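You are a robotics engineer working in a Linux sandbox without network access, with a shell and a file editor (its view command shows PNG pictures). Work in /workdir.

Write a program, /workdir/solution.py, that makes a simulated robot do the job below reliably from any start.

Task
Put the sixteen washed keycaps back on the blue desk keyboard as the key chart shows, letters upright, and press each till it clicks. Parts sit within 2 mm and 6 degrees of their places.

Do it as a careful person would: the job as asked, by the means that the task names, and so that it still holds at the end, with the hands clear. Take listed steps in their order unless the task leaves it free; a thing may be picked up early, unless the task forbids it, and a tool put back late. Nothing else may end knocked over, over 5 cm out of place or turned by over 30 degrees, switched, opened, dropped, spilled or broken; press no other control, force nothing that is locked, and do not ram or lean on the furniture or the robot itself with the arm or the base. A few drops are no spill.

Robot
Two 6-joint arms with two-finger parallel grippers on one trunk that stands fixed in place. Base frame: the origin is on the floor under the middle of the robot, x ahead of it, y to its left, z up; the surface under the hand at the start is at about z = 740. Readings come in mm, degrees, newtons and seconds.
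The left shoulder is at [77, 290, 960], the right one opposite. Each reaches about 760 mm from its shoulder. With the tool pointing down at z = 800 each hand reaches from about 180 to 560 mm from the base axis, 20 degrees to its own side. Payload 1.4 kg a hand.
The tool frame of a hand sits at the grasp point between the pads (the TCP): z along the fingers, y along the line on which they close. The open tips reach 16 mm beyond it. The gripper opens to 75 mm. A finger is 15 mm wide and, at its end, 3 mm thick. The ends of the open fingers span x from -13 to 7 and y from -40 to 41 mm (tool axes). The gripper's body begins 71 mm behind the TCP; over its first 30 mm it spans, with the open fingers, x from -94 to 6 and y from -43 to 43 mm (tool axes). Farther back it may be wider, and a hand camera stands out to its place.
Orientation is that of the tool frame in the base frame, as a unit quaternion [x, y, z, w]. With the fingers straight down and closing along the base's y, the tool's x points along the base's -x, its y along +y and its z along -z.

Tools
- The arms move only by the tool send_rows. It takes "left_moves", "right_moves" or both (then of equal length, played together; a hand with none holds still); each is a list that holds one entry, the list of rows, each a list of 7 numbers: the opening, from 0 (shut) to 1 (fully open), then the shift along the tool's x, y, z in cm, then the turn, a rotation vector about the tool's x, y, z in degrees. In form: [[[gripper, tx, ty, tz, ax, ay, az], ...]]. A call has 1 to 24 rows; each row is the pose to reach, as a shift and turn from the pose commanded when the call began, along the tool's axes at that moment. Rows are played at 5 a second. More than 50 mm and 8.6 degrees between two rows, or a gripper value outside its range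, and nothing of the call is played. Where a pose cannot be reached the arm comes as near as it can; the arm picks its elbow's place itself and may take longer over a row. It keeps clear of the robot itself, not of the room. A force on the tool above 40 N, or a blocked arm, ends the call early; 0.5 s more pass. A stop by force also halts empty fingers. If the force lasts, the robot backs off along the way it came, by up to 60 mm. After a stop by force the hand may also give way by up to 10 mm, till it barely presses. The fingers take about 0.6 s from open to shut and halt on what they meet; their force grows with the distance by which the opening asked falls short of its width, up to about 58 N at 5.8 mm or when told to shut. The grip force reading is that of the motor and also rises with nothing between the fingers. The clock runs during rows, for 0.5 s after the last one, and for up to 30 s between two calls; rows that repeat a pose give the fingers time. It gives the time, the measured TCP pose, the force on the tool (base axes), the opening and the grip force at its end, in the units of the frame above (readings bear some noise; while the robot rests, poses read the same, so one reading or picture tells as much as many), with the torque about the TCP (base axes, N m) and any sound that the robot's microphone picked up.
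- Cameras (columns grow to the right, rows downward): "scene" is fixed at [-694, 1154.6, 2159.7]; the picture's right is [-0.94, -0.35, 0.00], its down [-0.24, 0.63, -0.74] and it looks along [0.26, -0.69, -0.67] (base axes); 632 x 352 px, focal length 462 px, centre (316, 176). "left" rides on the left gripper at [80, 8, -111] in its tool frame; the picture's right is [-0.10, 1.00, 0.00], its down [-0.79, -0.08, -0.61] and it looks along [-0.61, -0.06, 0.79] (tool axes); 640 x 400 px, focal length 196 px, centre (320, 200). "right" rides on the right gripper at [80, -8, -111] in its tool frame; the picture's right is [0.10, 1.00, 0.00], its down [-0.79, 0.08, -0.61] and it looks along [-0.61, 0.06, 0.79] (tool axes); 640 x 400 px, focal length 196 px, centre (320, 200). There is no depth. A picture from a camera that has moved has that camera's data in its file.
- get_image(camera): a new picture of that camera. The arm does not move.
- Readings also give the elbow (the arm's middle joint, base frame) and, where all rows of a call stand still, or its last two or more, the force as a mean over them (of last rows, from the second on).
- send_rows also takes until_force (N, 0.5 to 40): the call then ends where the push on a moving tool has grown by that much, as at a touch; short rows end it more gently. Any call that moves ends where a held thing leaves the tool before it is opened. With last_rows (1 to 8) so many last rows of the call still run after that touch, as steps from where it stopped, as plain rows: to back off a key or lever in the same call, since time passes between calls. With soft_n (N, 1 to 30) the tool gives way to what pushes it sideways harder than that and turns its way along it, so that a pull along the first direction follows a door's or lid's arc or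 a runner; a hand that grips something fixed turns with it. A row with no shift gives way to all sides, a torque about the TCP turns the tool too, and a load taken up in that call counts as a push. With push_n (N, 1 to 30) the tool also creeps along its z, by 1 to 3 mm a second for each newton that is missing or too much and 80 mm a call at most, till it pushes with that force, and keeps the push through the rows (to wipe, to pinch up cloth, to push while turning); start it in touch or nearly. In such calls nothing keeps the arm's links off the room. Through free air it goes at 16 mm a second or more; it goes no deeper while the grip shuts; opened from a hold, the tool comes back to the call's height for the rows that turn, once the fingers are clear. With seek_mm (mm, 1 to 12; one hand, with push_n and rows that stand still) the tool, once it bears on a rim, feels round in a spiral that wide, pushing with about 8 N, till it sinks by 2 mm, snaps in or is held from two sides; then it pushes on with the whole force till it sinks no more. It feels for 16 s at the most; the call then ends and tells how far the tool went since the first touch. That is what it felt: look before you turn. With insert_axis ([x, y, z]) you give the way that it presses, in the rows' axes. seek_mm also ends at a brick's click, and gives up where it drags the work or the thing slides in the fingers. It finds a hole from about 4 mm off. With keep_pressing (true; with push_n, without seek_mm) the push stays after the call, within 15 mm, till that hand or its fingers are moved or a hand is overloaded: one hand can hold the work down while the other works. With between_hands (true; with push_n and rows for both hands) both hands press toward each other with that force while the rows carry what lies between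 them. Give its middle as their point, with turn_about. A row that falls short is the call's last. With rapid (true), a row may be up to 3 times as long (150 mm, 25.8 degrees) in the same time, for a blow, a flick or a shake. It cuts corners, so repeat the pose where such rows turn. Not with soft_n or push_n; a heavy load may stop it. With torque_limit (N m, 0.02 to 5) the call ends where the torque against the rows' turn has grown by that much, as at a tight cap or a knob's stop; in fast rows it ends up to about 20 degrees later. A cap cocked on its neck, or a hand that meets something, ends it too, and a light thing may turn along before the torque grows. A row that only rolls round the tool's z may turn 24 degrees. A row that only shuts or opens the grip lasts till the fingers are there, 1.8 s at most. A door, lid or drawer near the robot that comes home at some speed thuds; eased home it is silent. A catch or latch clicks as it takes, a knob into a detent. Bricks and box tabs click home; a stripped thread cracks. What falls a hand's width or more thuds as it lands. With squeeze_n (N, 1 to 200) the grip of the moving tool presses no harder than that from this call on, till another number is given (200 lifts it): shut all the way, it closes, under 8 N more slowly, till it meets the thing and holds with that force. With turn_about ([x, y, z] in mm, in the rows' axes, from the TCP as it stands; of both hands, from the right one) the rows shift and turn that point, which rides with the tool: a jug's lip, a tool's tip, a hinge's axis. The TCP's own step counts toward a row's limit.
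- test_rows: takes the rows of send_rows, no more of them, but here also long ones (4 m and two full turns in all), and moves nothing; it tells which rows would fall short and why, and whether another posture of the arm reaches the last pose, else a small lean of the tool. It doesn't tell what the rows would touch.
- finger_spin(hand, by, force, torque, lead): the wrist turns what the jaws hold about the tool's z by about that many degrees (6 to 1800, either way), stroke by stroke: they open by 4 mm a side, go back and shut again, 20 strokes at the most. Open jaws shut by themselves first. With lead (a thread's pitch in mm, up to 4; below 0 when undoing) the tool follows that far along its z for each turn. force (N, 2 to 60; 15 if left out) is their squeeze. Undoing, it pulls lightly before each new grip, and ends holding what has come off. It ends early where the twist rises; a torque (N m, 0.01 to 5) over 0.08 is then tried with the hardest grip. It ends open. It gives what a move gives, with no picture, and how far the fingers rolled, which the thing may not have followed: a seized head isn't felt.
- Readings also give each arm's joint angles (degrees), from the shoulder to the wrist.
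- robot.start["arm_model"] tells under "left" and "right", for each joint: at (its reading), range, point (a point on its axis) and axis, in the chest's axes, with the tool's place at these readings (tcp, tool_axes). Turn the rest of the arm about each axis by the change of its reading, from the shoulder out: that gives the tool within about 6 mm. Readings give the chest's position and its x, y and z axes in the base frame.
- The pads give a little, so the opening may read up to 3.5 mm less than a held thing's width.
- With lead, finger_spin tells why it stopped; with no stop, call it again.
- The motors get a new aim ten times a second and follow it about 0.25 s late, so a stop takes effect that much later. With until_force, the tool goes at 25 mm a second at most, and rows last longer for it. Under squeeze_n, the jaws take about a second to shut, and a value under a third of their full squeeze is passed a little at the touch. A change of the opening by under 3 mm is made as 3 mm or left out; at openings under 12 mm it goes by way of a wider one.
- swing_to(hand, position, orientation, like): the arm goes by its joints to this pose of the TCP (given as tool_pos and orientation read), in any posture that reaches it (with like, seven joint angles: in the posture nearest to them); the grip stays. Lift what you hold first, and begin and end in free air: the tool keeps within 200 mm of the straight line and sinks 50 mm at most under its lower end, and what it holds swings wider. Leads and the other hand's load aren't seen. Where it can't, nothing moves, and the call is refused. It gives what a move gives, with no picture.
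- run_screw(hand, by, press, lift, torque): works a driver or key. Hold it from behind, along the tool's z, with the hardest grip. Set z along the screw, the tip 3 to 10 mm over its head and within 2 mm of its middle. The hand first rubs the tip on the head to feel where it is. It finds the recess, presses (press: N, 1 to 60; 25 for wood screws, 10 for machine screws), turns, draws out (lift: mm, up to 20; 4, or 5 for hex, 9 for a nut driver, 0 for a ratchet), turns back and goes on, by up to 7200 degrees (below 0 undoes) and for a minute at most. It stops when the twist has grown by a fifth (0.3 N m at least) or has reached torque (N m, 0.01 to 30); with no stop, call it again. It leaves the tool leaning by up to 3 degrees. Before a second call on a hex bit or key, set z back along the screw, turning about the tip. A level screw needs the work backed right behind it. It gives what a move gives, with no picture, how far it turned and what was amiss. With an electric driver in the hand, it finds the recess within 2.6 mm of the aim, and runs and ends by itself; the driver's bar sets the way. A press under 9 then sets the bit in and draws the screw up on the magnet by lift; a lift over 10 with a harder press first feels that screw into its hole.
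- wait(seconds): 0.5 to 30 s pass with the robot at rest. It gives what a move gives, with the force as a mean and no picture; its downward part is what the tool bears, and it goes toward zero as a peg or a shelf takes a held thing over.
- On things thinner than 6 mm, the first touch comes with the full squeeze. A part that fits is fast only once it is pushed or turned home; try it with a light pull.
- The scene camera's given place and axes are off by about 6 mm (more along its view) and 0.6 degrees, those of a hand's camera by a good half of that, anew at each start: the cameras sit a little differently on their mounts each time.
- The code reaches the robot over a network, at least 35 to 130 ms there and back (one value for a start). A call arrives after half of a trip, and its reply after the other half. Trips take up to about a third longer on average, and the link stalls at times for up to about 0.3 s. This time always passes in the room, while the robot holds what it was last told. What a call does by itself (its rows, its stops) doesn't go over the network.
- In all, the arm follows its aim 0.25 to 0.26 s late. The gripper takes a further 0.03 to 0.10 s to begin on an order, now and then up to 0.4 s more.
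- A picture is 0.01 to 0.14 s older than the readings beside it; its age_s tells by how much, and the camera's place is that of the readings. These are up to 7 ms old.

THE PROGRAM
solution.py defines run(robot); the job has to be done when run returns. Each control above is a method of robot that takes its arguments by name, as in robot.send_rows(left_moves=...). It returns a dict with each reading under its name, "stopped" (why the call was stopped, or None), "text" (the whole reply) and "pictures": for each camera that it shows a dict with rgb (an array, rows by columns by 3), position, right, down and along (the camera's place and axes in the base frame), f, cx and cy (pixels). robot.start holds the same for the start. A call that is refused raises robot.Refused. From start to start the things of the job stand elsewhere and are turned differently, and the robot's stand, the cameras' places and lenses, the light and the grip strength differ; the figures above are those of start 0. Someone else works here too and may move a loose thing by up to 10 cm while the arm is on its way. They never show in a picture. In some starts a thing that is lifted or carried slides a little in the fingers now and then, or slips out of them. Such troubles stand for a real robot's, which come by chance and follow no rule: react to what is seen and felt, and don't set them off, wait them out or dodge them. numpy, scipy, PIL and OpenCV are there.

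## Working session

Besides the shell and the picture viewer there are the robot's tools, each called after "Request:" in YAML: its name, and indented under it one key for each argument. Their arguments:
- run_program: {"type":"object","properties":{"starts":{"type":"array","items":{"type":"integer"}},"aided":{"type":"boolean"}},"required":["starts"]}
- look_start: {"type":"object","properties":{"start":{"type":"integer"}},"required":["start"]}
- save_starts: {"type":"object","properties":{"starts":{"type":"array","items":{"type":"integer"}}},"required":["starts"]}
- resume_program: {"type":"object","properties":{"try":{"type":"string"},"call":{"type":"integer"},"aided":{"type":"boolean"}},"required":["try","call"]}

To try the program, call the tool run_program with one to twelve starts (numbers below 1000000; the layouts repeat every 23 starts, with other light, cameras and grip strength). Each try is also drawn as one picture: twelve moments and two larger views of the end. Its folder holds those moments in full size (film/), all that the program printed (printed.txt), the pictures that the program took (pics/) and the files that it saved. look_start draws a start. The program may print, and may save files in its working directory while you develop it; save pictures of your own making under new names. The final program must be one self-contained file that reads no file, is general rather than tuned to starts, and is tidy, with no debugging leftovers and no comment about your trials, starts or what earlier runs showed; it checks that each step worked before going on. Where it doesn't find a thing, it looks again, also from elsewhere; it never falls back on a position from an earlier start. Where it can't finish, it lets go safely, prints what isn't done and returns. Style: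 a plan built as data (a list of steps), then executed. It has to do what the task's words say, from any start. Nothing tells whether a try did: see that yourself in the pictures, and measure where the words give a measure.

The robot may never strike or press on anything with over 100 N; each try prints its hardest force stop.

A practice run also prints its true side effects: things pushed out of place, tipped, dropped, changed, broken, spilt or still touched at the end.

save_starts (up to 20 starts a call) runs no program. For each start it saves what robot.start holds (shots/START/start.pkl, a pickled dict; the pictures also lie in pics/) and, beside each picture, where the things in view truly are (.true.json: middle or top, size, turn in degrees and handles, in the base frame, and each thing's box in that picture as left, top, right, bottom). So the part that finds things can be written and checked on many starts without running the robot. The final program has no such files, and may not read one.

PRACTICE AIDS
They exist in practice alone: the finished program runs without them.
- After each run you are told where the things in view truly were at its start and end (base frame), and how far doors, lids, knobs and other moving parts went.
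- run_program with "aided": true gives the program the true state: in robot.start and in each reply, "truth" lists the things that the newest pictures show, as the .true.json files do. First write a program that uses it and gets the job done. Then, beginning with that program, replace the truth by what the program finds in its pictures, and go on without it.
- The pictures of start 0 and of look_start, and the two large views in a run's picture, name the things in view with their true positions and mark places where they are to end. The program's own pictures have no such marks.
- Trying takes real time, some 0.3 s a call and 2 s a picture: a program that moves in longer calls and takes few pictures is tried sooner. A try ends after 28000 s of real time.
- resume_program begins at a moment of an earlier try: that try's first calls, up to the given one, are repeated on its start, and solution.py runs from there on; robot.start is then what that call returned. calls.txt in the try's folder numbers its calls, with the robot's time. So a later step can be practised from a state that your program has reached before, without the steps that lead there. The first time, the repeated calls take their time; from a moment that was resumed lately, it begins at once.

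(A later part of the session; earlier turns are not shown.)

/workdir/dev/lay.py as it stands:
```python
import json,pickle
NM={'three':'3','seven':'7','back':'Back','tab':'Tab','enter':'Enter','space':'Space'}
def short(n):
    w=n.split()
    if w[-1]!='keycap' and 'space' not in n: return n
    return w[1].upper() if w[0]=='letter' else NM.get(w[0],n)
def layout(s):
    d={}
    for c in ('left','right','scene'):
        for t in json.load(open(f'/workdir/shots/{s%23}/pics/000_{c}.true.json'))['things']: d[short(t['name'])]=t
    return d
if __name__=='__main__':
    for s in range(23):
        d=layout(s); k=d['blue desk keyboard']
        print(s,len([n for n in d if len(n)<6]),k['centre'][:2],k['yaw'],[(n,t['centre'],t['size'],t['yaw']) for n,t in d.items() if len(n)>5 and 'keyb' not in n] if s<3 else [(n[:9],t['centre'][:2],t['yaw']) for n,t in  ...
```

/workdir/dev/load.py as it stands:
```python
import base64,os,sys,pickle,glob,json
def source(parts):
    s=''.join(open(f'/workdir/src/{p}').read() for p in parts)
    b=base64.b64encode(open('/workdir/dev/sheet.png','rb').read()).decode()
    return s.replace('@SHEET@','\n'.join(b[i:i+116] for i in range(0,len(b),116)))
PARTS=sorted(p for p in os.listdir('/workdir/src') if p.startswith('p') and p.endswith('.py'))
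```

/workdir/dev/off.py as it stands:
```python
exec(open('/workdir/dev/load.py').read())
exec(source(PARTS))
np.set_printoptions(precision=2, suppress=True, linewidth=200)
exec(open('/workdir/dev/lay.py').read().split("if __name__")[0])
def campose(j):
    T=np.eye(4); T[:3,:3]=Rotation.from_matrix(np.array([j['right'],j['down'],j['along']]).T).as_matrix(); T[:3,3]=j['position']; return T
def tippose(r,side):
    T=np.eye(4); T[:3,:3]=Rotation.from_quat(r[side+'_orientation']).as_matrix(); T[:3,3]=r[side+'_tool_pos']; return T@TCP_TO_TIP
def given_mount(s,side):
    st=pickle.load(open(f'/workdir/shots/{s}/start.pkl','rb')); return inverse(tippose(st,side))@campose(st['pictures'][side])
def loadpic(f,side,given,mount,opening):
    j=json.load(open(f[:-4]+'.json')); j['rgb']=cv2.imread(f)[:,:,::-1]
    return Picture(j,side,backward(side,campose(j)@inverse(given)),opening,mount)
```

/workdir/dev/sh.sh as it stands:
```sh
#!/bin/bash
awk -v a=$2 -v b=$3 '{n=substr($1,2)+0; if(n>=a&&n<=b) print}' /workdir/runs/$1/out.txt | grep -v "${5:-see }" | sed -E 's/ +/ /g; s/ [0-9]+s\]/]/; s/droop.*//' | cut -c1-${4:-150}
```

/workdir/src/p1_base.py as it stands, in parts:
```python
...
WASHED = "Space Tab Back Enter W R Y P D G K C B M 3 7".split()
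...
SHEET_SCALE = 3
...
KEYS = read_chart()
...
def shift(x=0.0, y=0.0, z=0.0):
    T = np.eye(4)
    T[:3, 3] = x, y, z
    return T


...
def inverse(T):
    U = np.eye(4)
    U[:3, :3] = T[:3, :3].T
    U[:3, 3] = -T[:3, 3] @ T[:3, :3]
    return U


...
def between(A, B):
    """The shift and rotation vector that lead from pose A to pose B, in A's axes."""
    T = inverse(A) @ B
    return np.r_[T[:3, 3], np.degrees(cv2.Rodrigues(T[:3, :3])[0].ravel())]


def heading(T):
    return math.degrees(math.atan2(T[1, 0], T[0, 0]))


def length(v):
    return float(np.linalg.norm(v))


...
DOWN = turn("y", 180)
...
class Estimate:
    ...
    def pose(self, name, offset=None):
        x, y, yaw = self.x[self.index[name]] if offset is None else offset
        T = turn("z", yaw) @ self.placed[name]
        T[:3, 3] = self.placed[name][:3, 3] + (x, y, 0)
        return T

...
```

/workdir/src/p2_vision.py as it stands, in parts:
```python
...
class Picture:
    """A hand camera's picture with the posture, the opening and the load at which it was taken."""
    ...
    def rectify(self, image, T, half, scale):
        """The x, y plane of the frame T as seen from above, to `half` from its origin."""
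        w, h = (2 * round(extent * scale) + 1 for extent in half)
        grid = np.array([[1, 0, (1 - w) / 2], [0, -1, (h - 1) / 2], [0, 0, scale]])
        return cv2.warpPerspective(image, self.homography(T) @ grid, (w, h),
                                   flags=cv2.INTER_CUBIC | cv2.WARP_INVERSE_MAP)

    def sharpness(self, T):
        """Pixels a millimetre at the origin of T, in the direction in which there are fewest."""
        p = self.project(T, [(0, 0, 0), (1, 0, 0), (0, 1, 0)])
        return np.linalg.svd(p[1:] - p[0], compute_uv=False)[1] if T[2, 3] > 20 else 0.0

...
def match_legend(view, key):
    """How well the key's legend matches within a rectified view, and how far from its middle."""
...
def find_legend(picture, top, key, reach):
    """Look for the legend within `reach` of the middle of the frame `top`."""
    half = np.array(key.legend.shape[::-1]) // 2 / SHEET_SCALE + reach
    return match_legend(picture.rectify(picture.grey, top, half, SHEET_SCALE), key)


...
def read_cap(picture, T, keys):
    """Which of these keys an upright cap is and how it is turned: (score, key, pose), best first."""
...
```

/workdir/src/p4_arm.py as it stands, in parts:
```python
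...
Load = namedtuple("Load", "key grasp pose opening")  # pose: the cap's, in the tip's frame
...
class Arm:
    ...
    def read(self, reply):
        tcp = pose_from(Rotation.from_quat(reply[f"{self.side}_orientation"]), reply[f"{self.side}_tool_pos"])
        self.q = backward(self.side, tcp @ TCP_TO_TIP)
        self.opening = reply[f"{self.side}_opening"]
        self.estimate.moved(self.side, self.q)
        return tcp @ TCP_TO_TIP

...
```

```bash
cd /workdir && cat dev/strip.py; grep -h "seated vs held" runs/019_*/out.txt | sed -E 's/ +/ /g' | cut -c1-170 | head -60
```

```text
import sys,pickle,cv2,numpy as np,glob
def strip(run,sel=None,box=(270,130,370,220),S=3,cols=4,out='/workdir/v/a.png',gain=1.3):
    LG=pickle.load(open(run+'/log.pkl','rb')); ims=[]
    looks=[e for e in LG if e[0]=='look']
    for i,e in enumerate(looks):
        if sel is not None and i not in sel: continue
        im=e[5]['pictures'][e[1]]['rgb'][box[1]:box[3],box[0]:box[2],::-1][::-1,::-1]
        im=cv2.resize(np.clip(im*gain,0,255).astype(np.uint8),None,fx=S,fy=S,interpolation=cv2.INTER_CUBIC)
        cv2.putText(im,f'{i} {e[4]}',(3,14),0,0.5,(0,255,255),1); ims.append(im)
    while len(ims)%cols: ims.append(ims[0]*0)
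    cv2.imwrite(out,np.vstack([np.hstack(ims[i:i+cols]) for i in range(0,len(ims),cols)]))
if __name__=='__main__':
    strip(sorted(glob.glob('/workdir/runs/*'))[-1] if sys.argv[1]=='-' else sys.argv[1], eval(sys.argv[2]) if len(sys.argv)>2 else None)
[524 1020s] seated vs held True [-0.18 0.08 -0.21 -0.56 -0.58 0.14] prior [ 0.6 -0.12 -0.2 ] ([460.0, -174.0, 761.0], -90.0, 0, [755.0, 766.0])
[880 1785s] seated vs held True [ 0.59 0.02 -0.75 0.32 -0.09 -0.62] prior [-0.13 0.18 -0.75] ([441.0, 36.0, 761.0], -91.0, 0, [755.0, 766.0])
[1023 2089s] seated vs held True [-0.05 0.21 0.35 0.51 0.62 0.01] prior [1.25 0.25 0.34] ([441.0, -3.0, 761.0], -90.0, 0, [755.0, 766.0])
[1153 2410s] seated vs held True [ 2. 1.22 1.75 0.31 -1.07 -0.18] prior [1.82 0.2 1.74] ([441.0, -41.0, 761.0], -91.0, 0, [755.0, 766.0])
[1180 2474s] seated vs held True [-0.18 0.29 -0.14 0.1 -0.42 0.24] prior [-0.18 0.09 -0.14] ([441.0, -117.0, 761.0], -90.0, 0, [755.0, 766.0])
[1297 2775s] seated vs held True [-0.01 0.06 0.19 0.01 -0.63 -0.03] prior [1.19 0.14 0.21] ([421.0, 11.0, 761.0], -91.0, 0, [755.0, 766.0])
[1344 2884s] seated vs held True [ 0.49 0.12 1.52 -0.13 -0.6 -0.17] prior [1.24 0.22 1.53] ([421.0, -27.0, 761.0], -91.0, 0, [755.0, 766.0])
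[1374 2957s] seated vs held True [-0.47 -0.08 -0.44 -0.13 -0.77 -0.21] prior [ 0.6 0.17 -0.42] ([420.0, -84.0, 761.0], -91.0, 0, [755.0, 766.0])
[1397 3009s] seated vs held True [ 0.83 0.24 1.05 0.38 -0.76 0.05] prior [1.47 0.19 1.06] ([402.0, 2.0, 761.0], -91.0, 0, [755.0, 766.0])
[1945 3988s] seated vs held True [ 0.24 0.64 -0.41 -0.53 -0.82 -0.01] prior [ 0.21 0.01 -0.4 ] ([460.0, 25.0, 761.0], -91.0, 0, [755.0, 766.0])
[2556 5268s] seated vs held True [ 0.02 0.19 -0.15 -0.47 -0.59 0.16] prior [ 0.02 0.19 -0.15] ([390.0, -41.0, 761.0], -95.0, 0, [755.0, 766.0])
[3321 6800s] seated vs held True [ 0.16 -0.59 0.21 -0.71 -0.51 0.9 ] prior [ 0.22 -1.11 0.22] ([416.0, -177.0, 761.0], -94.0, 0, [755.0, 766.0])
[3903 7859s] seated vs held True [-0.15 -1.03 -0.86 -0.64 -0.83 0.16] prior [ 0.21 -0.1 -0.87] ([406.0, -78.0, 761.0], -95.0, 0, [755.0, 766.0])
[124 222s] seated vs held True [ 1.94 -0. -0.07 -0.25 -0.95 -0.16] prior [ 1.94 -0. -0.07] ([269.0, 54.0, 761.0], 77.0, 0, [755.0, 766.0])
[534 935s] seated vs held True [ 0.4 -0.18 0.16 0.17 -0.11 0.17] prior [ 0.02 -0.1 0.16] ([276.0, -84.0, 761.0], -103.0, 0, [755.0, 766.0])
[610 1111s] seated vs held True [-0.04 0.82 -0.55 -0.55 0.24 -0.3 ] prior [-0.05 -0.52 -0.54] ([341.0, 113.0, 761.0], -103.0, 0, [755.0, 766.0])
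[640 1188s] seated vs held True [-0.09 0.84 -0.41 0.61 -1.06 -0.61] prior [ 0.04 0.15 -0.42] ([333.0, 76.0, 761.0], -103.0, 0, [755.0, 766.0])
[713 1344s] seated vs held True [ 0.05 -0.02 0.84 -0.36 -0.07 0.19] prior [-0.03 -0.36 0.85] ([360.0, -128.0, 761.0], -84.0, 0, [755.0, 766.0])
[745 1412s] seated vs held True [ 0.08 0.36 -0.47 -0.14 -0.74 -0.3 ] prior [ 0.05 -0.3 -0.47] ([328.0, -2.0, 761.0], -85.0, 0, [755.0, 766.0])
[767 1460s] seated vs held True [-0.59 -0.25 0.04 -0.54 -0.07 -0.22] prior [-0.26 -0. 0.04] ([332.0, -40.0, 761.0], -84.0, 0, [755.0, 766.0])
[797 1531s] seated vs held True [-0.41 0.05 -1.19 0.1 -0.3 -0.08] prior [-0.41 0.05 -1.19] ([338.0, -97.0, 761.0], -85.0, 0, [755.0, 766.0])
[822 1592s] seated vs held True [-1.36 -0.06 -0.85 -0.84 0.93 0.13] prior [-1.36 -0.06 -0.85] ([310.0, -13.0, 761.0], -83.0, 0, [755.0, 766.0])
[849 1654s] seated vs held True [ 0.71 0.18 -0.08 -0.22 -0.67 -0.1 ] prior [ 0.07 0.15 -0.09] ([314.0, -51.0, 761.0], -84.0, 0, [755.0, 766.0])
[880 1721s] seated vs held True [ 0.24 -0.21 0.06 -0.65 0.39 0.07] prior [-0.71 0.04 0.07] ([318.0, -89.0, 761.0], -85.0, 0, [755.0, 766.0])
[1381 2635s] seated vs held True [ 0.08 0.98 -0.58 -0.91 0.46 0.53] prior [ 0.03 0.68 -0.58] ([372.0, -60.0, 761.0], -84.0, 0, [755.0, 766.0])
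[1408 2699s] seated vs held True [-0.16 -0.24 0.29 -0.55 -0.29 0.05] prior [ 0.01 -0.69 0.3 ] ([341.0, 67.0, 761.0], -84.0, 0, [755.0, 766.0])
[1872 3484s] seated vs held True [-0.05 0.58 -0.48 -0.35 -0.12 -0.01] prior [ 0.01 -0.61 -0.47] ([353.0, -52.0, 761.0], -84.0, 0, [755.0, 766.0])
[103 200s] seated vs held True [ -0.62 0.01 0.08 0.95 0.94 179.97] prior [-0.62 0.01 0.08] None
[134 272s] seated vs held True [-0.21 0.41 -0.4 1.12 1.66 0.12] prior [-0.03 -0.28 -0.42] ([435.0, 129.0, 761.0], -90.0, 0, [755.0, 766.0])
[547 1136s] seated vs held True [ 0.06 0.34 -0.27 0.34 2.17 0.25] prior [-0.82 0.14 -0.23] ([436.0, 86.0, 761.0], -89.0, 1, [755.0, 766.0])
[1418 2824s] seated vs held True [ 0.21 -0.11 4.04 -0.13 -1.66 2.07] prior [ 0.11 -0.67 4.03] ([435.0, -66.0, 761.0], -87.0, 0, [755.0, 766.0])
[1624 3258s] seated vs held True [-0.97 0.26 -1.87 0.04 0.91 -0.15] prior [-1.17 0.07 -1.87] ([412.0, 62.0, 761.0], -88.0, 0, [755.0, 766.0])
[1821 3735s] seated vs held True [-0.02 0.16 -0.23 -0.31 0.58 -0.04] prior [-0.33 0.06 -0.22] ([414.0, 24.0, 761.0], -88.0, 0, [755.0, 766.0])
[1928 3982s] seated vs held True [ 0.21 0.02 -0.46 -0.47 0.54 0.04] prior [-0.86 0.02 -0.45] ([394.0, 52.0, 761.0], -88.0, 0, [755.0, 766.0])
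[1986 4114s] seated vs held True [-0.06 0.06 0.26 -0.92 1.49 -0.17] prior [-0.41 0.04 0.27] ([395.0, 14.0, 761.0], -88.0, 0, [755.0, 766.0])
[3986 8185s] seated vs held True [ 0.05 0.08 -0.35 0.43 -0.34 0.45] prior [ 0.05 0.08 -0.35] ([415.0, -33.0, 761.0], -88.0, 0, [755.0, 766.0])
[4083 8410s] seated vs held True [ 0.24 0.03 -0.25 -0.41 0.86 -0.21] prior [-1.21 0.07 -0.23] ([381.0, -32.0, 761.0], -91.0, 0, [755.0, 766.0])
[4145 8547s] seated vs held True [ 0.41 0.25 0.18 -0.71 0.32 0.45] prior [-1.19 0.33 0.19] ([441.0, 66.0, 761.0], -91.0, 1, [755.0, 767.0])
[4241 8754s] seated vs held True [-0.06 1.2 -0.59 1.18 0.21 0.33] prior [ 0.07 -0.08 -0.62] ([436.0, -8.0, 761.0], -91.0, 0, [755.0, 766.0])
[102 207s] seated vs held True [ 0.13 -0.09 -1.02 -0.1 -0.46 0.08] prior [ 0.13 -0.09 -1.02] ([390.0, -8.0, 761.0], 91.0, 0, [755.0, 766.0])
[239 509s] seated vs held True [ 0.03 0.33 -0.29 -0.16 -0.04 -0.06] prior [ 0.02 0.14 -0.29] ([467.0, -143.0, 761.0], -90.0, 0, [755.0, 766.0])
[444 943s] seated vs held True [ 0.11 0.19 -0.17 -0.42 -0.33 -0.1 ] prior [-0.04 -0.31 -0.17] ([428.0, -141.0, 761.0], -90.0, 0, [755.0, 766.0])
[608 1265s] seated vs held True [ 0.57 0.02 -0.67 -0.3 0.16 0. ] prior [-0.46 -0.03 -0.67] ([446.0, 66.0, 761.0], -90.0, 0, [755.0, 766.0])
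[643 1346s] seated vs held True [ 0.1 0.12 -0.8 -0.76 0.36 0.19] prior [ 0.1 0.12 -0.8 ] ([467.0, -9.0, 761.0], -93.0, 0, [755.0, 766.0])
[717 1495s] seated vs held True [-0.21 0.21 -0.1 -0.22 -0.06 -0.15] prior [ 0.02 -0.02 -0.09] ([461.0, -83.0, 761.0], -93.0, 0, [755.0, 766.0])
[812 1709s] seated vs held True [-0.12 0.29 -0.13 -0.51 1.06 0.23] prior [ 0.03 -0.03 -0.13] ([449.0, 46.0, 761.0], -94.0, 0, [755.0, 766.0])
[1281 2662s] seated vs held True [-0.21 0.48 -0.47 0.2 0.27 -0.15] prior [-0.12 -0.15 -0.47] ([441.0, -50.0, 761.0], -94.0, 0, [755.0, 766.0])
[1311 2743s] seated vs held True [ 0.14 -0.03 -0.21 -2.64 -0.18 -0.3 ] prior [-0.34 -0.26 -0.2 ] ([427.0, 37.0, 761.0], -94.0, 0, [755.0, 766.0])
[1339 2806s] seated vs held True [-0.9 0.07 -0.68 -0.05 0.44 -0.09] prior [-0.01 0.01 -0.69] ([425.0, -1.0, 761.0], -93.0, 0, [755.0, 766.0])
[1364 2858s] seated vs held True [-0.5 0.13 -0.32 -0.14 0.02 -0.01] prior [-0. 0.03 -0.32] ([422.0, -39.0, 761.0], -94.0, 0, [755.0, 766.0])
[1396 2936s] seated vs held True [ 0.04 -0.24 -0.99 -2.99 0.33 -0.5 ] prior [ 0.04 -0.24 -0.99] ([486.0, 57.0, 761.0], -94.0, 0, [755.0, 766.0])
[1849 4046s] seated vs held True [ 0.01 0.69 -0.33 -2.4 -0.25 -0.3 ] prior [ 0.07 -0.13 -0.3 ] ([462.0, 31.0, 761.0], -94.0, 0, [755.0, 766.0])
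```

```bash
cd /workdir && cat > dev/m.py <<'E'
import sys,cv2,glob,numpy as np
# montage: m.py scale cols crop(x0,y0,x1,y1|-) run:call ...
S=float(sys.argv[1]); cols=int(sys.argv[2]); crop=None if sys.argv[3]=='-' else list(map(int,sys.argv[3].split(','))); ims=[]
for a in sys.argv[4:]:
    r,n=a.split(':'); fs=sorted(glob.glob(f'/workdir/runs/{r}/pics/*_*.png'),key=lambda f:int(f.split('/')[-1].split('_')[0]))
    f=[f for f in fs if int(f.split('/')[-1].split('_')[0])<=int(n)][-1]
    im=cv2.imread(f)
    if crop: im=im[crop[1]:crop[3],crop[0]:crop[2]]
    im=cv2.resize(im,None,fx=S,fy=S,interpolation=cv2.INTER_CUBIC if S>1 else cv2.INTER_AREA)
    cv2.putText(im,r[4:].replace('start','s')+' '+f.split('/')[-1][:-4],(3,14),0,0.5,(0,255,255),1); ims.append(im)
while len(ims)%cols: ims.append(ims[0]*0)
cv2.imwrite('/workdir/v/a.png',np.vstack([np.hstack(ims[i:i+cols]) for i in range(0,len(ims),cols)]))
E
python3 dev/m.py 1 2 - 019_start3:195 019_start9:118 019_start9:277 019_start9:1432 019_start12:487 019_start12:543
```

```text
(no output)
```

View /workdir/v/a.png

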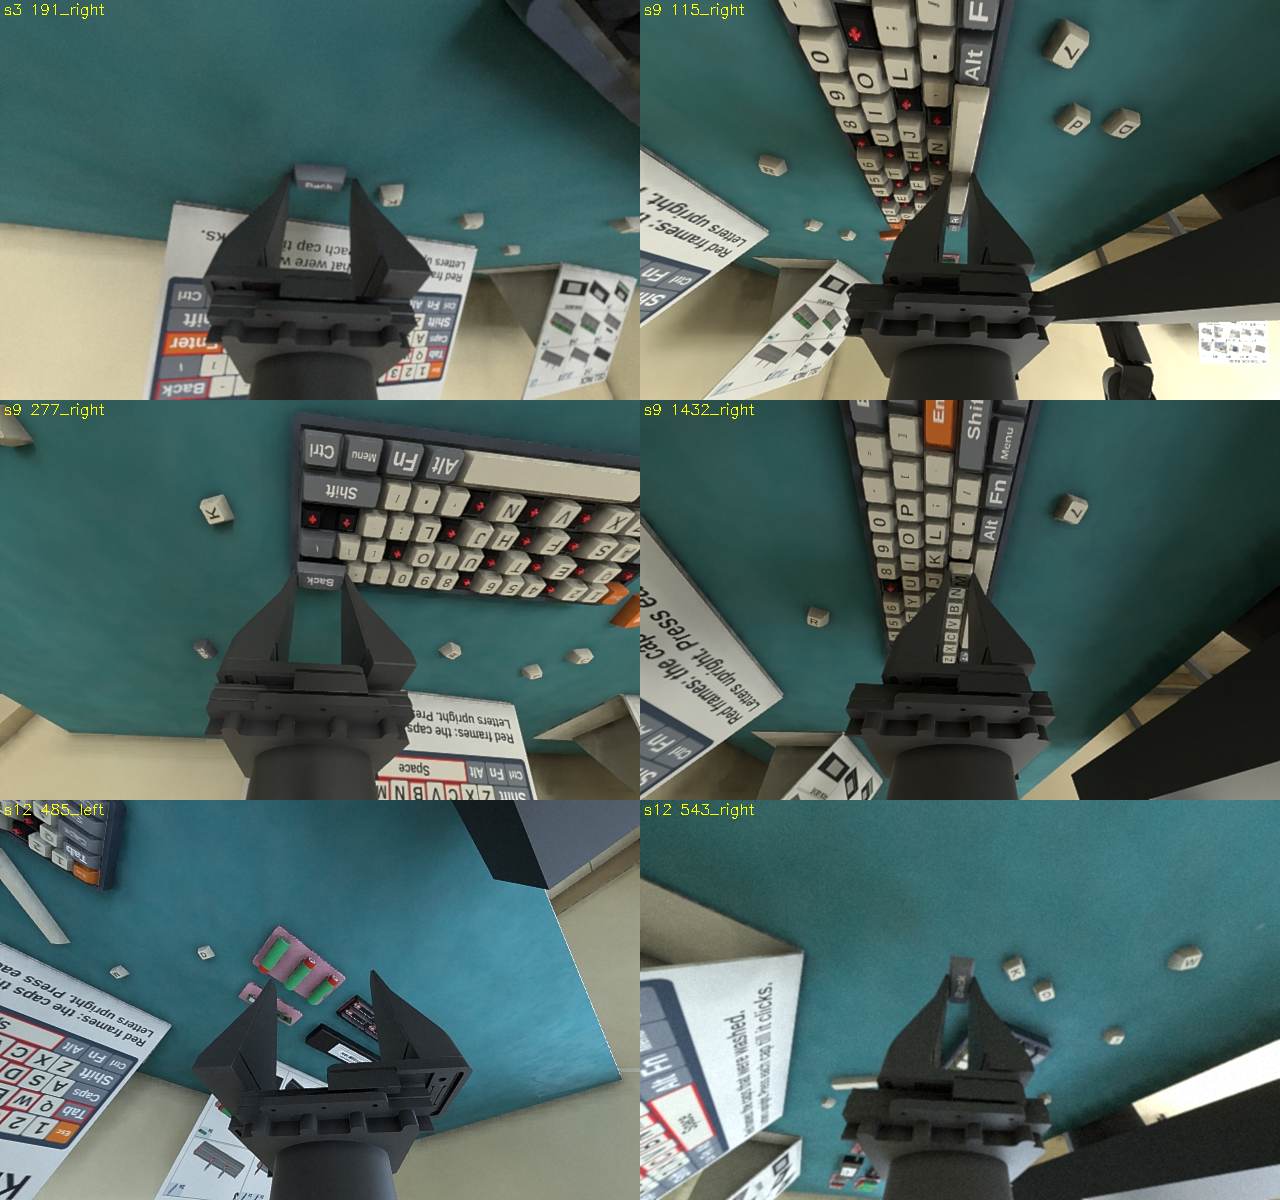

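```bash
cd /workdir && ls runs/019_start3/pics | grep png | sort -n | head -50 | tr '\n' ' '; echo; python3 - <<'E'
import pickle
L=pickle.load(open('/workdir/runs/019_start3/log.pkl','rb'))
print([(e['n'],e['side'][0]) for e in L if e['k']=='look'][:50])
E
head -20 runs/019_start3/calls.txt | cut -c1-150; ls runs/019_start3/pics | grep png | wc -l
```

```text
000_left.png 000_right.png 000_scene.png 005_left.png 007_left.png 009_left.png 011_left.png 016_right.png 018_right.png 021_right.png 023_right.png 027_right.png 033_left.png 039_left.png 043_left.png 046_left.png 052_right.png 055_right.png 059_right.png 062_right.png 066_right.png 070_right.png 075_left.png 079_left.png 082_left.png 088_right.png 092_right.png 097_left.png 099_left.png 104_left.png 111_left.png 117_left.png 123_left.png 130_left.png 137_left.png 141_left.png 145_left.png 151_left.png 154_left.png 159_left.png 166_left.png 174_right.png 177_right.png 182_right.png 186_right.png 191_right.png 196_right.png 200_right.png 204_right.png 209_right.png 
[(4, 'l'), (6, 'l'), (8, 'l'), (10, 'l'), (14, 'r'), (16, 'r'), (18, 'r'), (20, 'r'), (23, 'r'), (27, 'l'), (31, 'l'), (34, 'l'), (37, 'l'), (41, 'r'), (44, 'r'), (47, 'r'), (50, 'r'), (53, 'r'), (56, 'r'), (60, 'l'), (63, 'l'), (66, 'l'), (70, 'r'), (73, 'r'), (77, 'l'), (79, 'l'), (83, 'l'), (88, 'l'), (93, 'l'), (98, 'l'), (103, 'l'), (109, 'l'), (113, 'l'), (116, 'l'), (121, 'l'), (124, 'l'), (128, 'l'), (134, 'l'), (141, 'r'), (144, 'r'), (148, 'r'), (152, 'r'), (156, 'r'), (160, 'r'), (164, 'r'), (168, 'r'), (172, 'r'), (176, 'r'), (180, 'r'), (184, 'r')]
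1 2.4 s send_rows
2 4.4 s send_rows
3 5.6 s send_rows
4 5.7 s get_image
5 7.1 s send_rows
6 7.1 s get_image
7 8.6 s send_rows
8 8.6 s get_image
9 10.4 s send_rows
10 10.5 s get_image
11 12.2 s send_rows
12 13.6 s send_rows
13 14.8 s send_rows
14 14.9 s get_image
15 16.1 s send_rows
16 16.2 s get_image
17 17.6 s send_rows
18 17.7 s get_image
19 19.1 s send_rows
20 19.2 s get_image
1127
```

```bash
cd /workdir && cat > dev/lk.py <<'E'
import glob,pickle,json,cv2
_C={}
def looks(run):
    if run not in _C:
        L=[e for e in pickle.load(open(f'/workdir/runs/{run}/log.pkl','rb')) if e['k']=='look']
        fs=sorted((f for f in glob.glob(f'/workdir/runs/{run}/pics/*_*.png') if int(f.split('/')[-1].split('_')[0])>0),key=lambda f:int(f.split('/')[-1].split('_')[0]))
        for e,f in zip(L,fs): e['f']=f; assert e['side'] in f
        _C[run]=L
    return _C[run]
def look_at(a):
    r,n=a.split(':'); return [e for e in looks(r) if e['n']<=int(n)][-1]
def pic(e):
    j=json.load(open(e['f'][:-4]+'.json')); j['rgb']=cv2.imread(e['f'])[:,:,::-1]
    return Picture(j,e['side'],e['q'],e['opening'],e['mount'],e['load'] and Load(KEYS[e['load'][0]],None,e['load'][1],e['opening']))
E
cat > dev/m.py <<'E'
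import sys,numpy as np
exec(open('/workdir/dev/lk.py').read())
# montage: m.py scale cols crop(x0,y0,x1,y1|-) run:call ...
S=float(sys.argv[1]); cols=int(sys.argv[2]); crop=None if sys.argv[3]=='-' else list(map(int,sys.argv[3].split(','))); ims=[]
for a in sys.argv[4:]:
    e=look_at(a); im=cv2.imread(e['f'])
    if crop: im=im[crop[1]:crop[3],crop[0]:crop[2]]
    im=cv2.resize(im,None,fx=S,fy=S,interpolation=cv2.INTER_CUBIC if S>1 else cv2.INTER_AREA)
    cv2.putText(im,a.split(':')[0].replace('_start','s')+' %d'%e['n'],(3,14),0,0.5,(0,255,255),1); ims.append(im)
while len(ims)%cols: ims.append(ims[0]*0)
cv2.imwrite('/workdir/v/a.png',np.vstack([np.hstack(ims[i:i+cols]) for i in range(0,len(ims),cols)]))
E
python3 dev/m.py 1 2 - 019_start3:195 019_start9:118 019_start9:277 019_start9:1432 019_start12:487 019_start12:543
```

```text
(no output)
```

View /workdir/v/a.png

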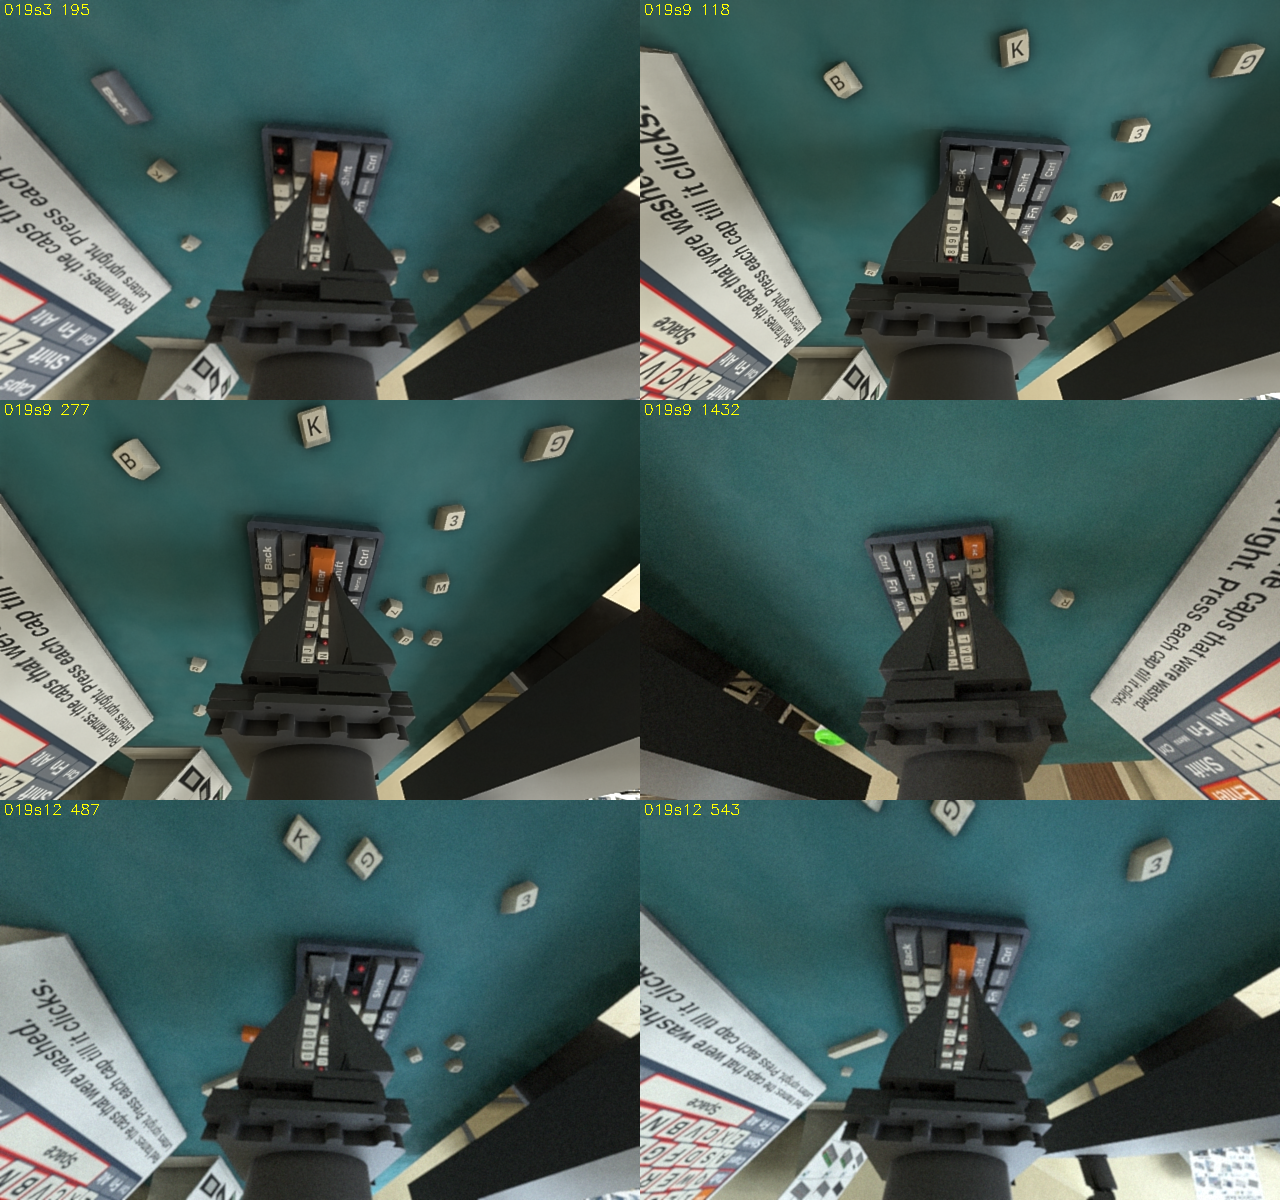

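```bash
cd /workdir && python3 dev/m.py 3 4 270,130,370,220 019_start9:180 019_start9:413 019_start9:780 019_start9:1202 019_start12:620 019_start12:3113 019_start12:3927 019_start21:140 019_start21:551 019_start21:657 019_start21:679 019_start3:4203
cat > /tmp/t7.py <<'E'
exec(open('/workdir/dev/off.py').read()); exec(open('/workdir/dev/lk.py').read())
for a in '019_start9:180 019_start9:413 019_start9:780 019_start9:1202 019_start12:620 019_start12:3113 019_start12:3927 019_start21:140 019_start21:551 019_start21:657 019_start21:679 019_start3:4203'.split():
    e=look_at(a); p=pic(e); key=p.load.key; held=p.load.pose; cam=inverse(p.mount)
    s,off=find_legend(p,cam@held@shift(z=11),key,4)
    r=read_cap(p,cam@held@shift(*off),[KEYS[n] for n in WASHED if KEYS[n].half==key.half])[:2]
    print(a,key.name,'sharp %.2f'%p.sharpness(cam@held@shift(z=11)),'%.2f'%s,off,[(round(x[0],2),x[1].name,round(length(between(cam@held@shift(*off),x[2])))) for x in r],'yaw',round(heading(inverse(held)@DOWN)))
E
python3 /tmp/t7.py
```

```text
019_start9:180 Back sharp 1.16 0.45 [-0.21  0.06] [(0.47, 'Back', 180), (0.45, 'Back', 0)] yaw 180
019_start9:413 Enter sharp 1.16 0.40 [-0.14  0.15] [(0.41, 'Enter', 0), (0.36, 'Enter', 180)] yaw -180
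019_start9:780 D sharp 1.14 0.64 [ 0.48 -0.14] [(0.66, 'C', 180), (0.65, 'D', 0)] yaw 0
019_start9:1202 K sharp 1.17 0.57 [ 1.18 -0.68] [(0.58, 'K', 0), (0.35, 'Y', 180)] yaw -180
019_start12:620 Enter sharp 1.23 0.43 [-0.33  0.18] [(0.43, 'Enter', 0), (0.0, 'Enter', 180)] yaw 0
019_start12:3113 Enter sharp 1.14 0.42 [ 0.39 -0.02] [(0.42, 'Enter', 0), (0.41, 'Enter', 180)] yaw -180
019_start12:3927 7 sharp 1.15 0.41 [ 0.53 -0.72] [(0.51, 'M', 90), (0.49, 'W', 90)] yaw -180
019_start21:140 Back sharp 1.18 0.31 [ 0.29 -0.3 ] [(0.45, 'Back', 180), (0.31, 'Back', 0)] yaw -180
019_start21:551 W sharp 1.04 0.42 [-2.98  0.03] [(0.49, 'P', 90), (0.46, 'B', 0)] yaw 180
019_start21:657 P sharp 1.18 0.50 [0.59 0.93] [(0.5, 'P', 0), (0.41, 'R', 0)] yaw -180
019_start21:679 P sharp 1.16 0.47 [-0.51 -0.55] [(0.54, 'B', 0), (0.54, 'R', 0)] yaw 0
019_start3:4203 7 sharp 1.16 0.58 [-0.28  0.18] [(0.58, '7', 0), (0.53, 'M', 90)] yaw -180
```

View /workdir/v/a.png

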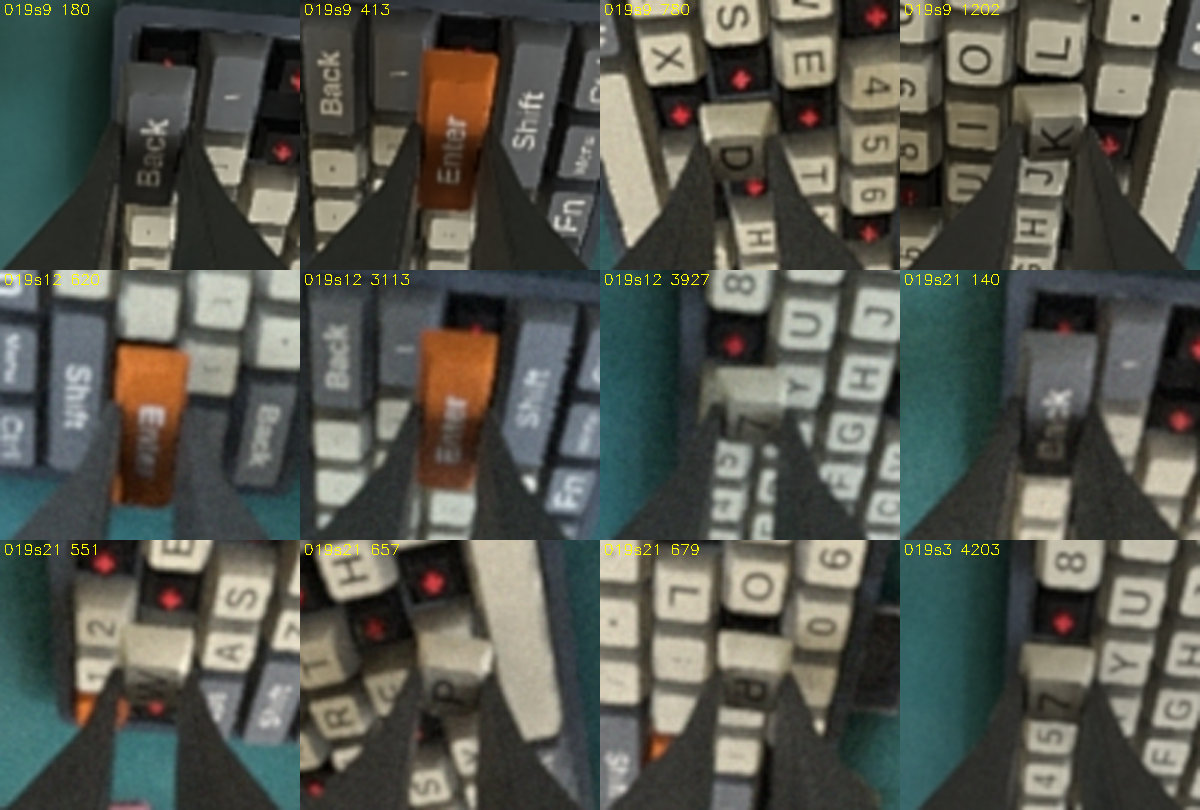

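```bash
cd /workdir && cat > /tmp/t8.py <<'E'
exec(open('/workdir/dev/off.py').read()); exec(open('/workdir/dev/lk.py').read())
def hp(im,s): return im-cv2.GaussianBlur(im,(0,0),s*SHEET_SCALE,borderType=cv2.BORDER_REPLICATE)
def fl(p,top,key,reach,mode):
    half=np.array(key.legend.shape[::-1])//2/SHEET_SCALE+reach
    v=p.rectify(p.grey,top,half,SHEET_SCALE)
    if mode==0: return match_legend(v,key)
    s,crop=mode
    v=hp(np.log(np.maximum(v,0)+8),s); L=hp(key.legend,s)
    if crop:
        v=v[crop:-crop,crop:-crop]; L=np.ascontiguousarray(L[crop:-crop,crop:-crop])
    return match_legend(np.ascontiguousarray(v),key._replace(legend=L))
data=[]
for r in '019_start3 019_start9 019_start12 019_start21'.split():
    LG=pickle.load(open(f'/workdir/runs/{r}/log.pkl','rb')); LK=looks(r)
    for s in LG:
        if s['k']=='seated' and s['name']!='Space':
            e=[e for e in LK if e['n']<s['n']][-1]
            data.append((pic(e),s['prior'],between(s['prior'],s['true'])[:2],s['grasp'][3]))
bad=[pic(look_at(a)) for a in '019_start9:180 019_start9:413 019_start9:780 019_start9:1202 019_start12:620 019_start12:3113 019_start12:3927 019_start21:140 019_start21:551 019_start21:657 019_start21:679 019_start3:4203'.split()]
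print('prior rms',np.sqrt(np.mean([d[2]**2 for d in data],0)))
for mode in (0,(1.5,0),(1.0,0),(1.5,2),(1.0,2),(1.0,4),(0.7,3)):
    E=[];S=[];O=[]
    for p,held,true,pitch in data:
        if abs(pitch)>21 and pitch>0: continue
        s,off=fl(p,inverse(p.mount)@held@shift(z=11),p.load.key,3.5,mode); E.append(off-true); S.append(s); O.append(off)
    E=np.array(E); O=np.array(O); B=[fl(p,inverse(p.mount)@p.load.pose@shift(z=11),p.load.key,3.5,mode)[0] for p in bad]
    print(mode,'rms',np.sqrt((E**2).mean(0)),'mean',E.mean(0),'half',np.sqrt(((E-O/2)**2).mean(0)),'score',np.percentile(S,[0,10,50]),'bad',np.array(B))
E
python3 /tmp/t8.py
```

```text
prior rms [0.64 0.3 ]
0 rms [0.47 0.54] mean [0.07 0.26] half [0.46 0.33] score [0.61 0.66 0.77] bad [0.45 0.4  0.64 0.57 0.43 0.42 0.41 0.31 0.42 0.5  0.47 0.58]
(1.5, 0) rms [0.49 0.52] mean [0.08 0.21] half [0.49 0.32] score [0.69 0.74 0.86] bad [0.83 0.82 0.92 0.74 0.71 0.71 0.72 0.73 0.79 0.88 0.7  0.7 ]
(1.0, 0) rms [0.49 0.52] mean [0.08 0.22] half [0.49 0.33] score [0.6  0.74 0.87] bad [0.8  0.8  0.91 0.75 0.65 0.63 0.75 0.7  0.78 0.88 0.73 0.74]
(1.5, 2) rms [0.49 0.5 ] mean [0.08 0.21] half [0.49 0.32] score [0.72 0.79 0.9 ] bad [0.84 0.83 0.94 0.79 0.75 0.74 0.8  0.77 0.84 0.91 0.74 0.79]
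(1.0, 2) rms [0.49 0.51] mean [0.08 0.21] half [0.49 0.32] score [0.63 0.78 0.9 ] bad [0.8  0.81 0.93 0.79 0.7  0.66 0.83 0.73 0.82 0.91 0.78 0.83]
(1.0, 4) rms [0.49 0.5 ] mean [0.08 0.21] half [0.49 0.32] score [0.66 0.8  0.91] bad [0.8  0.81 0.93 0.81 0.72 0.68 0.87 0.75 0.84 0.92 0.86 0.93]
(0.7, 3) rms [0.49 0.51] mean [0.08 0.21] half [0.49 0.32] score [0.58 0.75 0.89] bad [0.77 0.8  0.91 0.78 0.66 0.6  0.84 0.71 0.79 0.89 0.81 0.9 ]
```

```bash
cd /workdir && for x in "3 676 692" "3 1034 1048" "9 2260 2270" "12 84 105" "12 1404 1413" "12 3958 3973" "21 155 166" "21 944 954"; do set -- $x; echo "-- $x"; bash dev/sh.sh 019_start$1 $2 $3 230 "see \|settle\|view\|feel"; done
```

```text
-- 3 676 692
[684] grip 15.1 [-0.26 0.02 -0.88 0.21 -0.33 0. ]
[685] insert
[687] load [ 0.74 -0.08] 15.1
[688] ! ['stopped in row 6 (left hand): the held thing left the tool; the commanded pose is now the measured one']
[688] X line_up Moved it slipped from the fingers
-- 3 1034 1048
[1034] grip 14.8 [ 0.05 0.02 -1.54 0.13 0.02 -0. ]
[1035] insert
[1037] load [-0.83 0.17] 13.7
[1042] load [-0.01 -0.03] 13.7
[1044] push 6 off [-0.16 0.82 1.55] F [0.1, 0.7, 5.3] open 13.3 False
[1045] ! ['heard: snap']
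[1045] push 12 off [-0.44 1.82 -0.18] F [3.6, -2.9, 11.2] open 13.3 True
[1046] ! ['stopped in row 8 (left hand): the held thing left the tool; the commanded pose is now the measured one']
[1046] X insert Moved it slipped from the fingers
-- 9 2260 2270
[2266] grip 15.3 [-0.02 -0. -0.44 -0.04 0.02 0. ]
[2267] set down [330. -30. 740.] 137
[2268] ! ['stopped in row 3 (right hand): the held thing left the tool; the commanded pose is now the measured one']
[2268] X set_down Moved it slipped from the fingers
-- 12 84 105
[85] load [-1. -0.17] 15.1
[90] load [0. 0.] 15.1
[95] load [0. 0.] 15.1
[99] load [0. 0.] 15.1
[101] ! ['heard: snap']
[103] ! ['stopped in row 5 (right hand): the held thing left the tool; the commanded pose is now the measured one']
[103] X insert Moved it slipped from the fingers
-- 12 1404 1413
[1410] grip 15.6 [ 0. 0.06 0.22 0.39 -0.04 -0. ]
[1411] insert
[1412] ! ['stopped in row 3 (right hand): the held thing left the tool; the commanded pose is now the measured one']
[1412] X line_up Moved it slipped from the fingers
-- 12 3958 3973
[3962] load [0.01 0.06] 15.1
[3967] load [ 0.04 -0.1 ] 15.1
[3971] ! ['heard: snap']
[3971] push 6 off [-0.26 0.88 -0.77] F [4.4, 3.5, 6.5] open 14.8 True
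[3972] ! ['stopped in row 13 (right hand): the held thing left the tool; the commanded pose is now the measured one']
[3972] X insert Moved it slipped from the fingers
-- 21 155 166
[157] grip 33.6 None
[163] grip 34.6 [-0.02 -0.91 0.11 0.29 0.17 0. ]
[164] insert
[165] ! ['stopped in row 13 (right hand): the held thing left the tool; the commanded pose is now the measured one']
[165] X line_up Moved it slipped from the fingers
-- 21 944 954
[951] grip 15.4 [ 1.17 0. -0.21 0.02 -0.5 0. ]
[952] insert
[953] ! ['stopped in row 24 (right hand): the held thing left the tool; the commanded pose is now the measured one']
[953] X line_up Moved it slipped from the fingers
```

```bash
cd /workdir && python3 dev/m.py 1 2 - 019_start9:2272 019_start12:1415 019_start21:169 019_start21:957; python3 - <<'E'
exec(open('/workdir/dev/lk.py').read())
for a,n in (('019_start9:2272','7'),('019_start12:1415','B'),('019_start21:169','Back'),('019_start21:957','3')):
    e=look_at(a); print(e['n'],e['truth'].get(n))
E
```

```text
2272 {'name': 'seven keycap', 'centre': [362.0, -108.0, 745.0], 'size': [18.0, 18.0, 11.0], 'yaw': -19.0, 'tilt': 180, 'foot_top_z': [740.0, 751.0]}
1415 {'name': 'letter b keycap', 'centre': [245.0, -62.0, 745.0], 'size': [18.0, 18.0, 11.0], 'yaw': 3.0, 'tilt': 180, 'foot_top_z': [740.0, 751.0]}
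169 {'name': 'back keycap', 'centre': [356.0, -108.0, 745.0], 'size': [37.0, 18.0, 11.0], 'yaw': -110.0, 'tilt': 180, 'foot_top_z': [740.0, 751.0]}
957 {'name': 'three keycap', 'centre': [431.0, 32.0, 745.0], 'size': [18.0, 18.0, 11.0], 'yaw': 96.0, 'tilt': 180, 'foot_top_z': [740.0, 751.0]}
```

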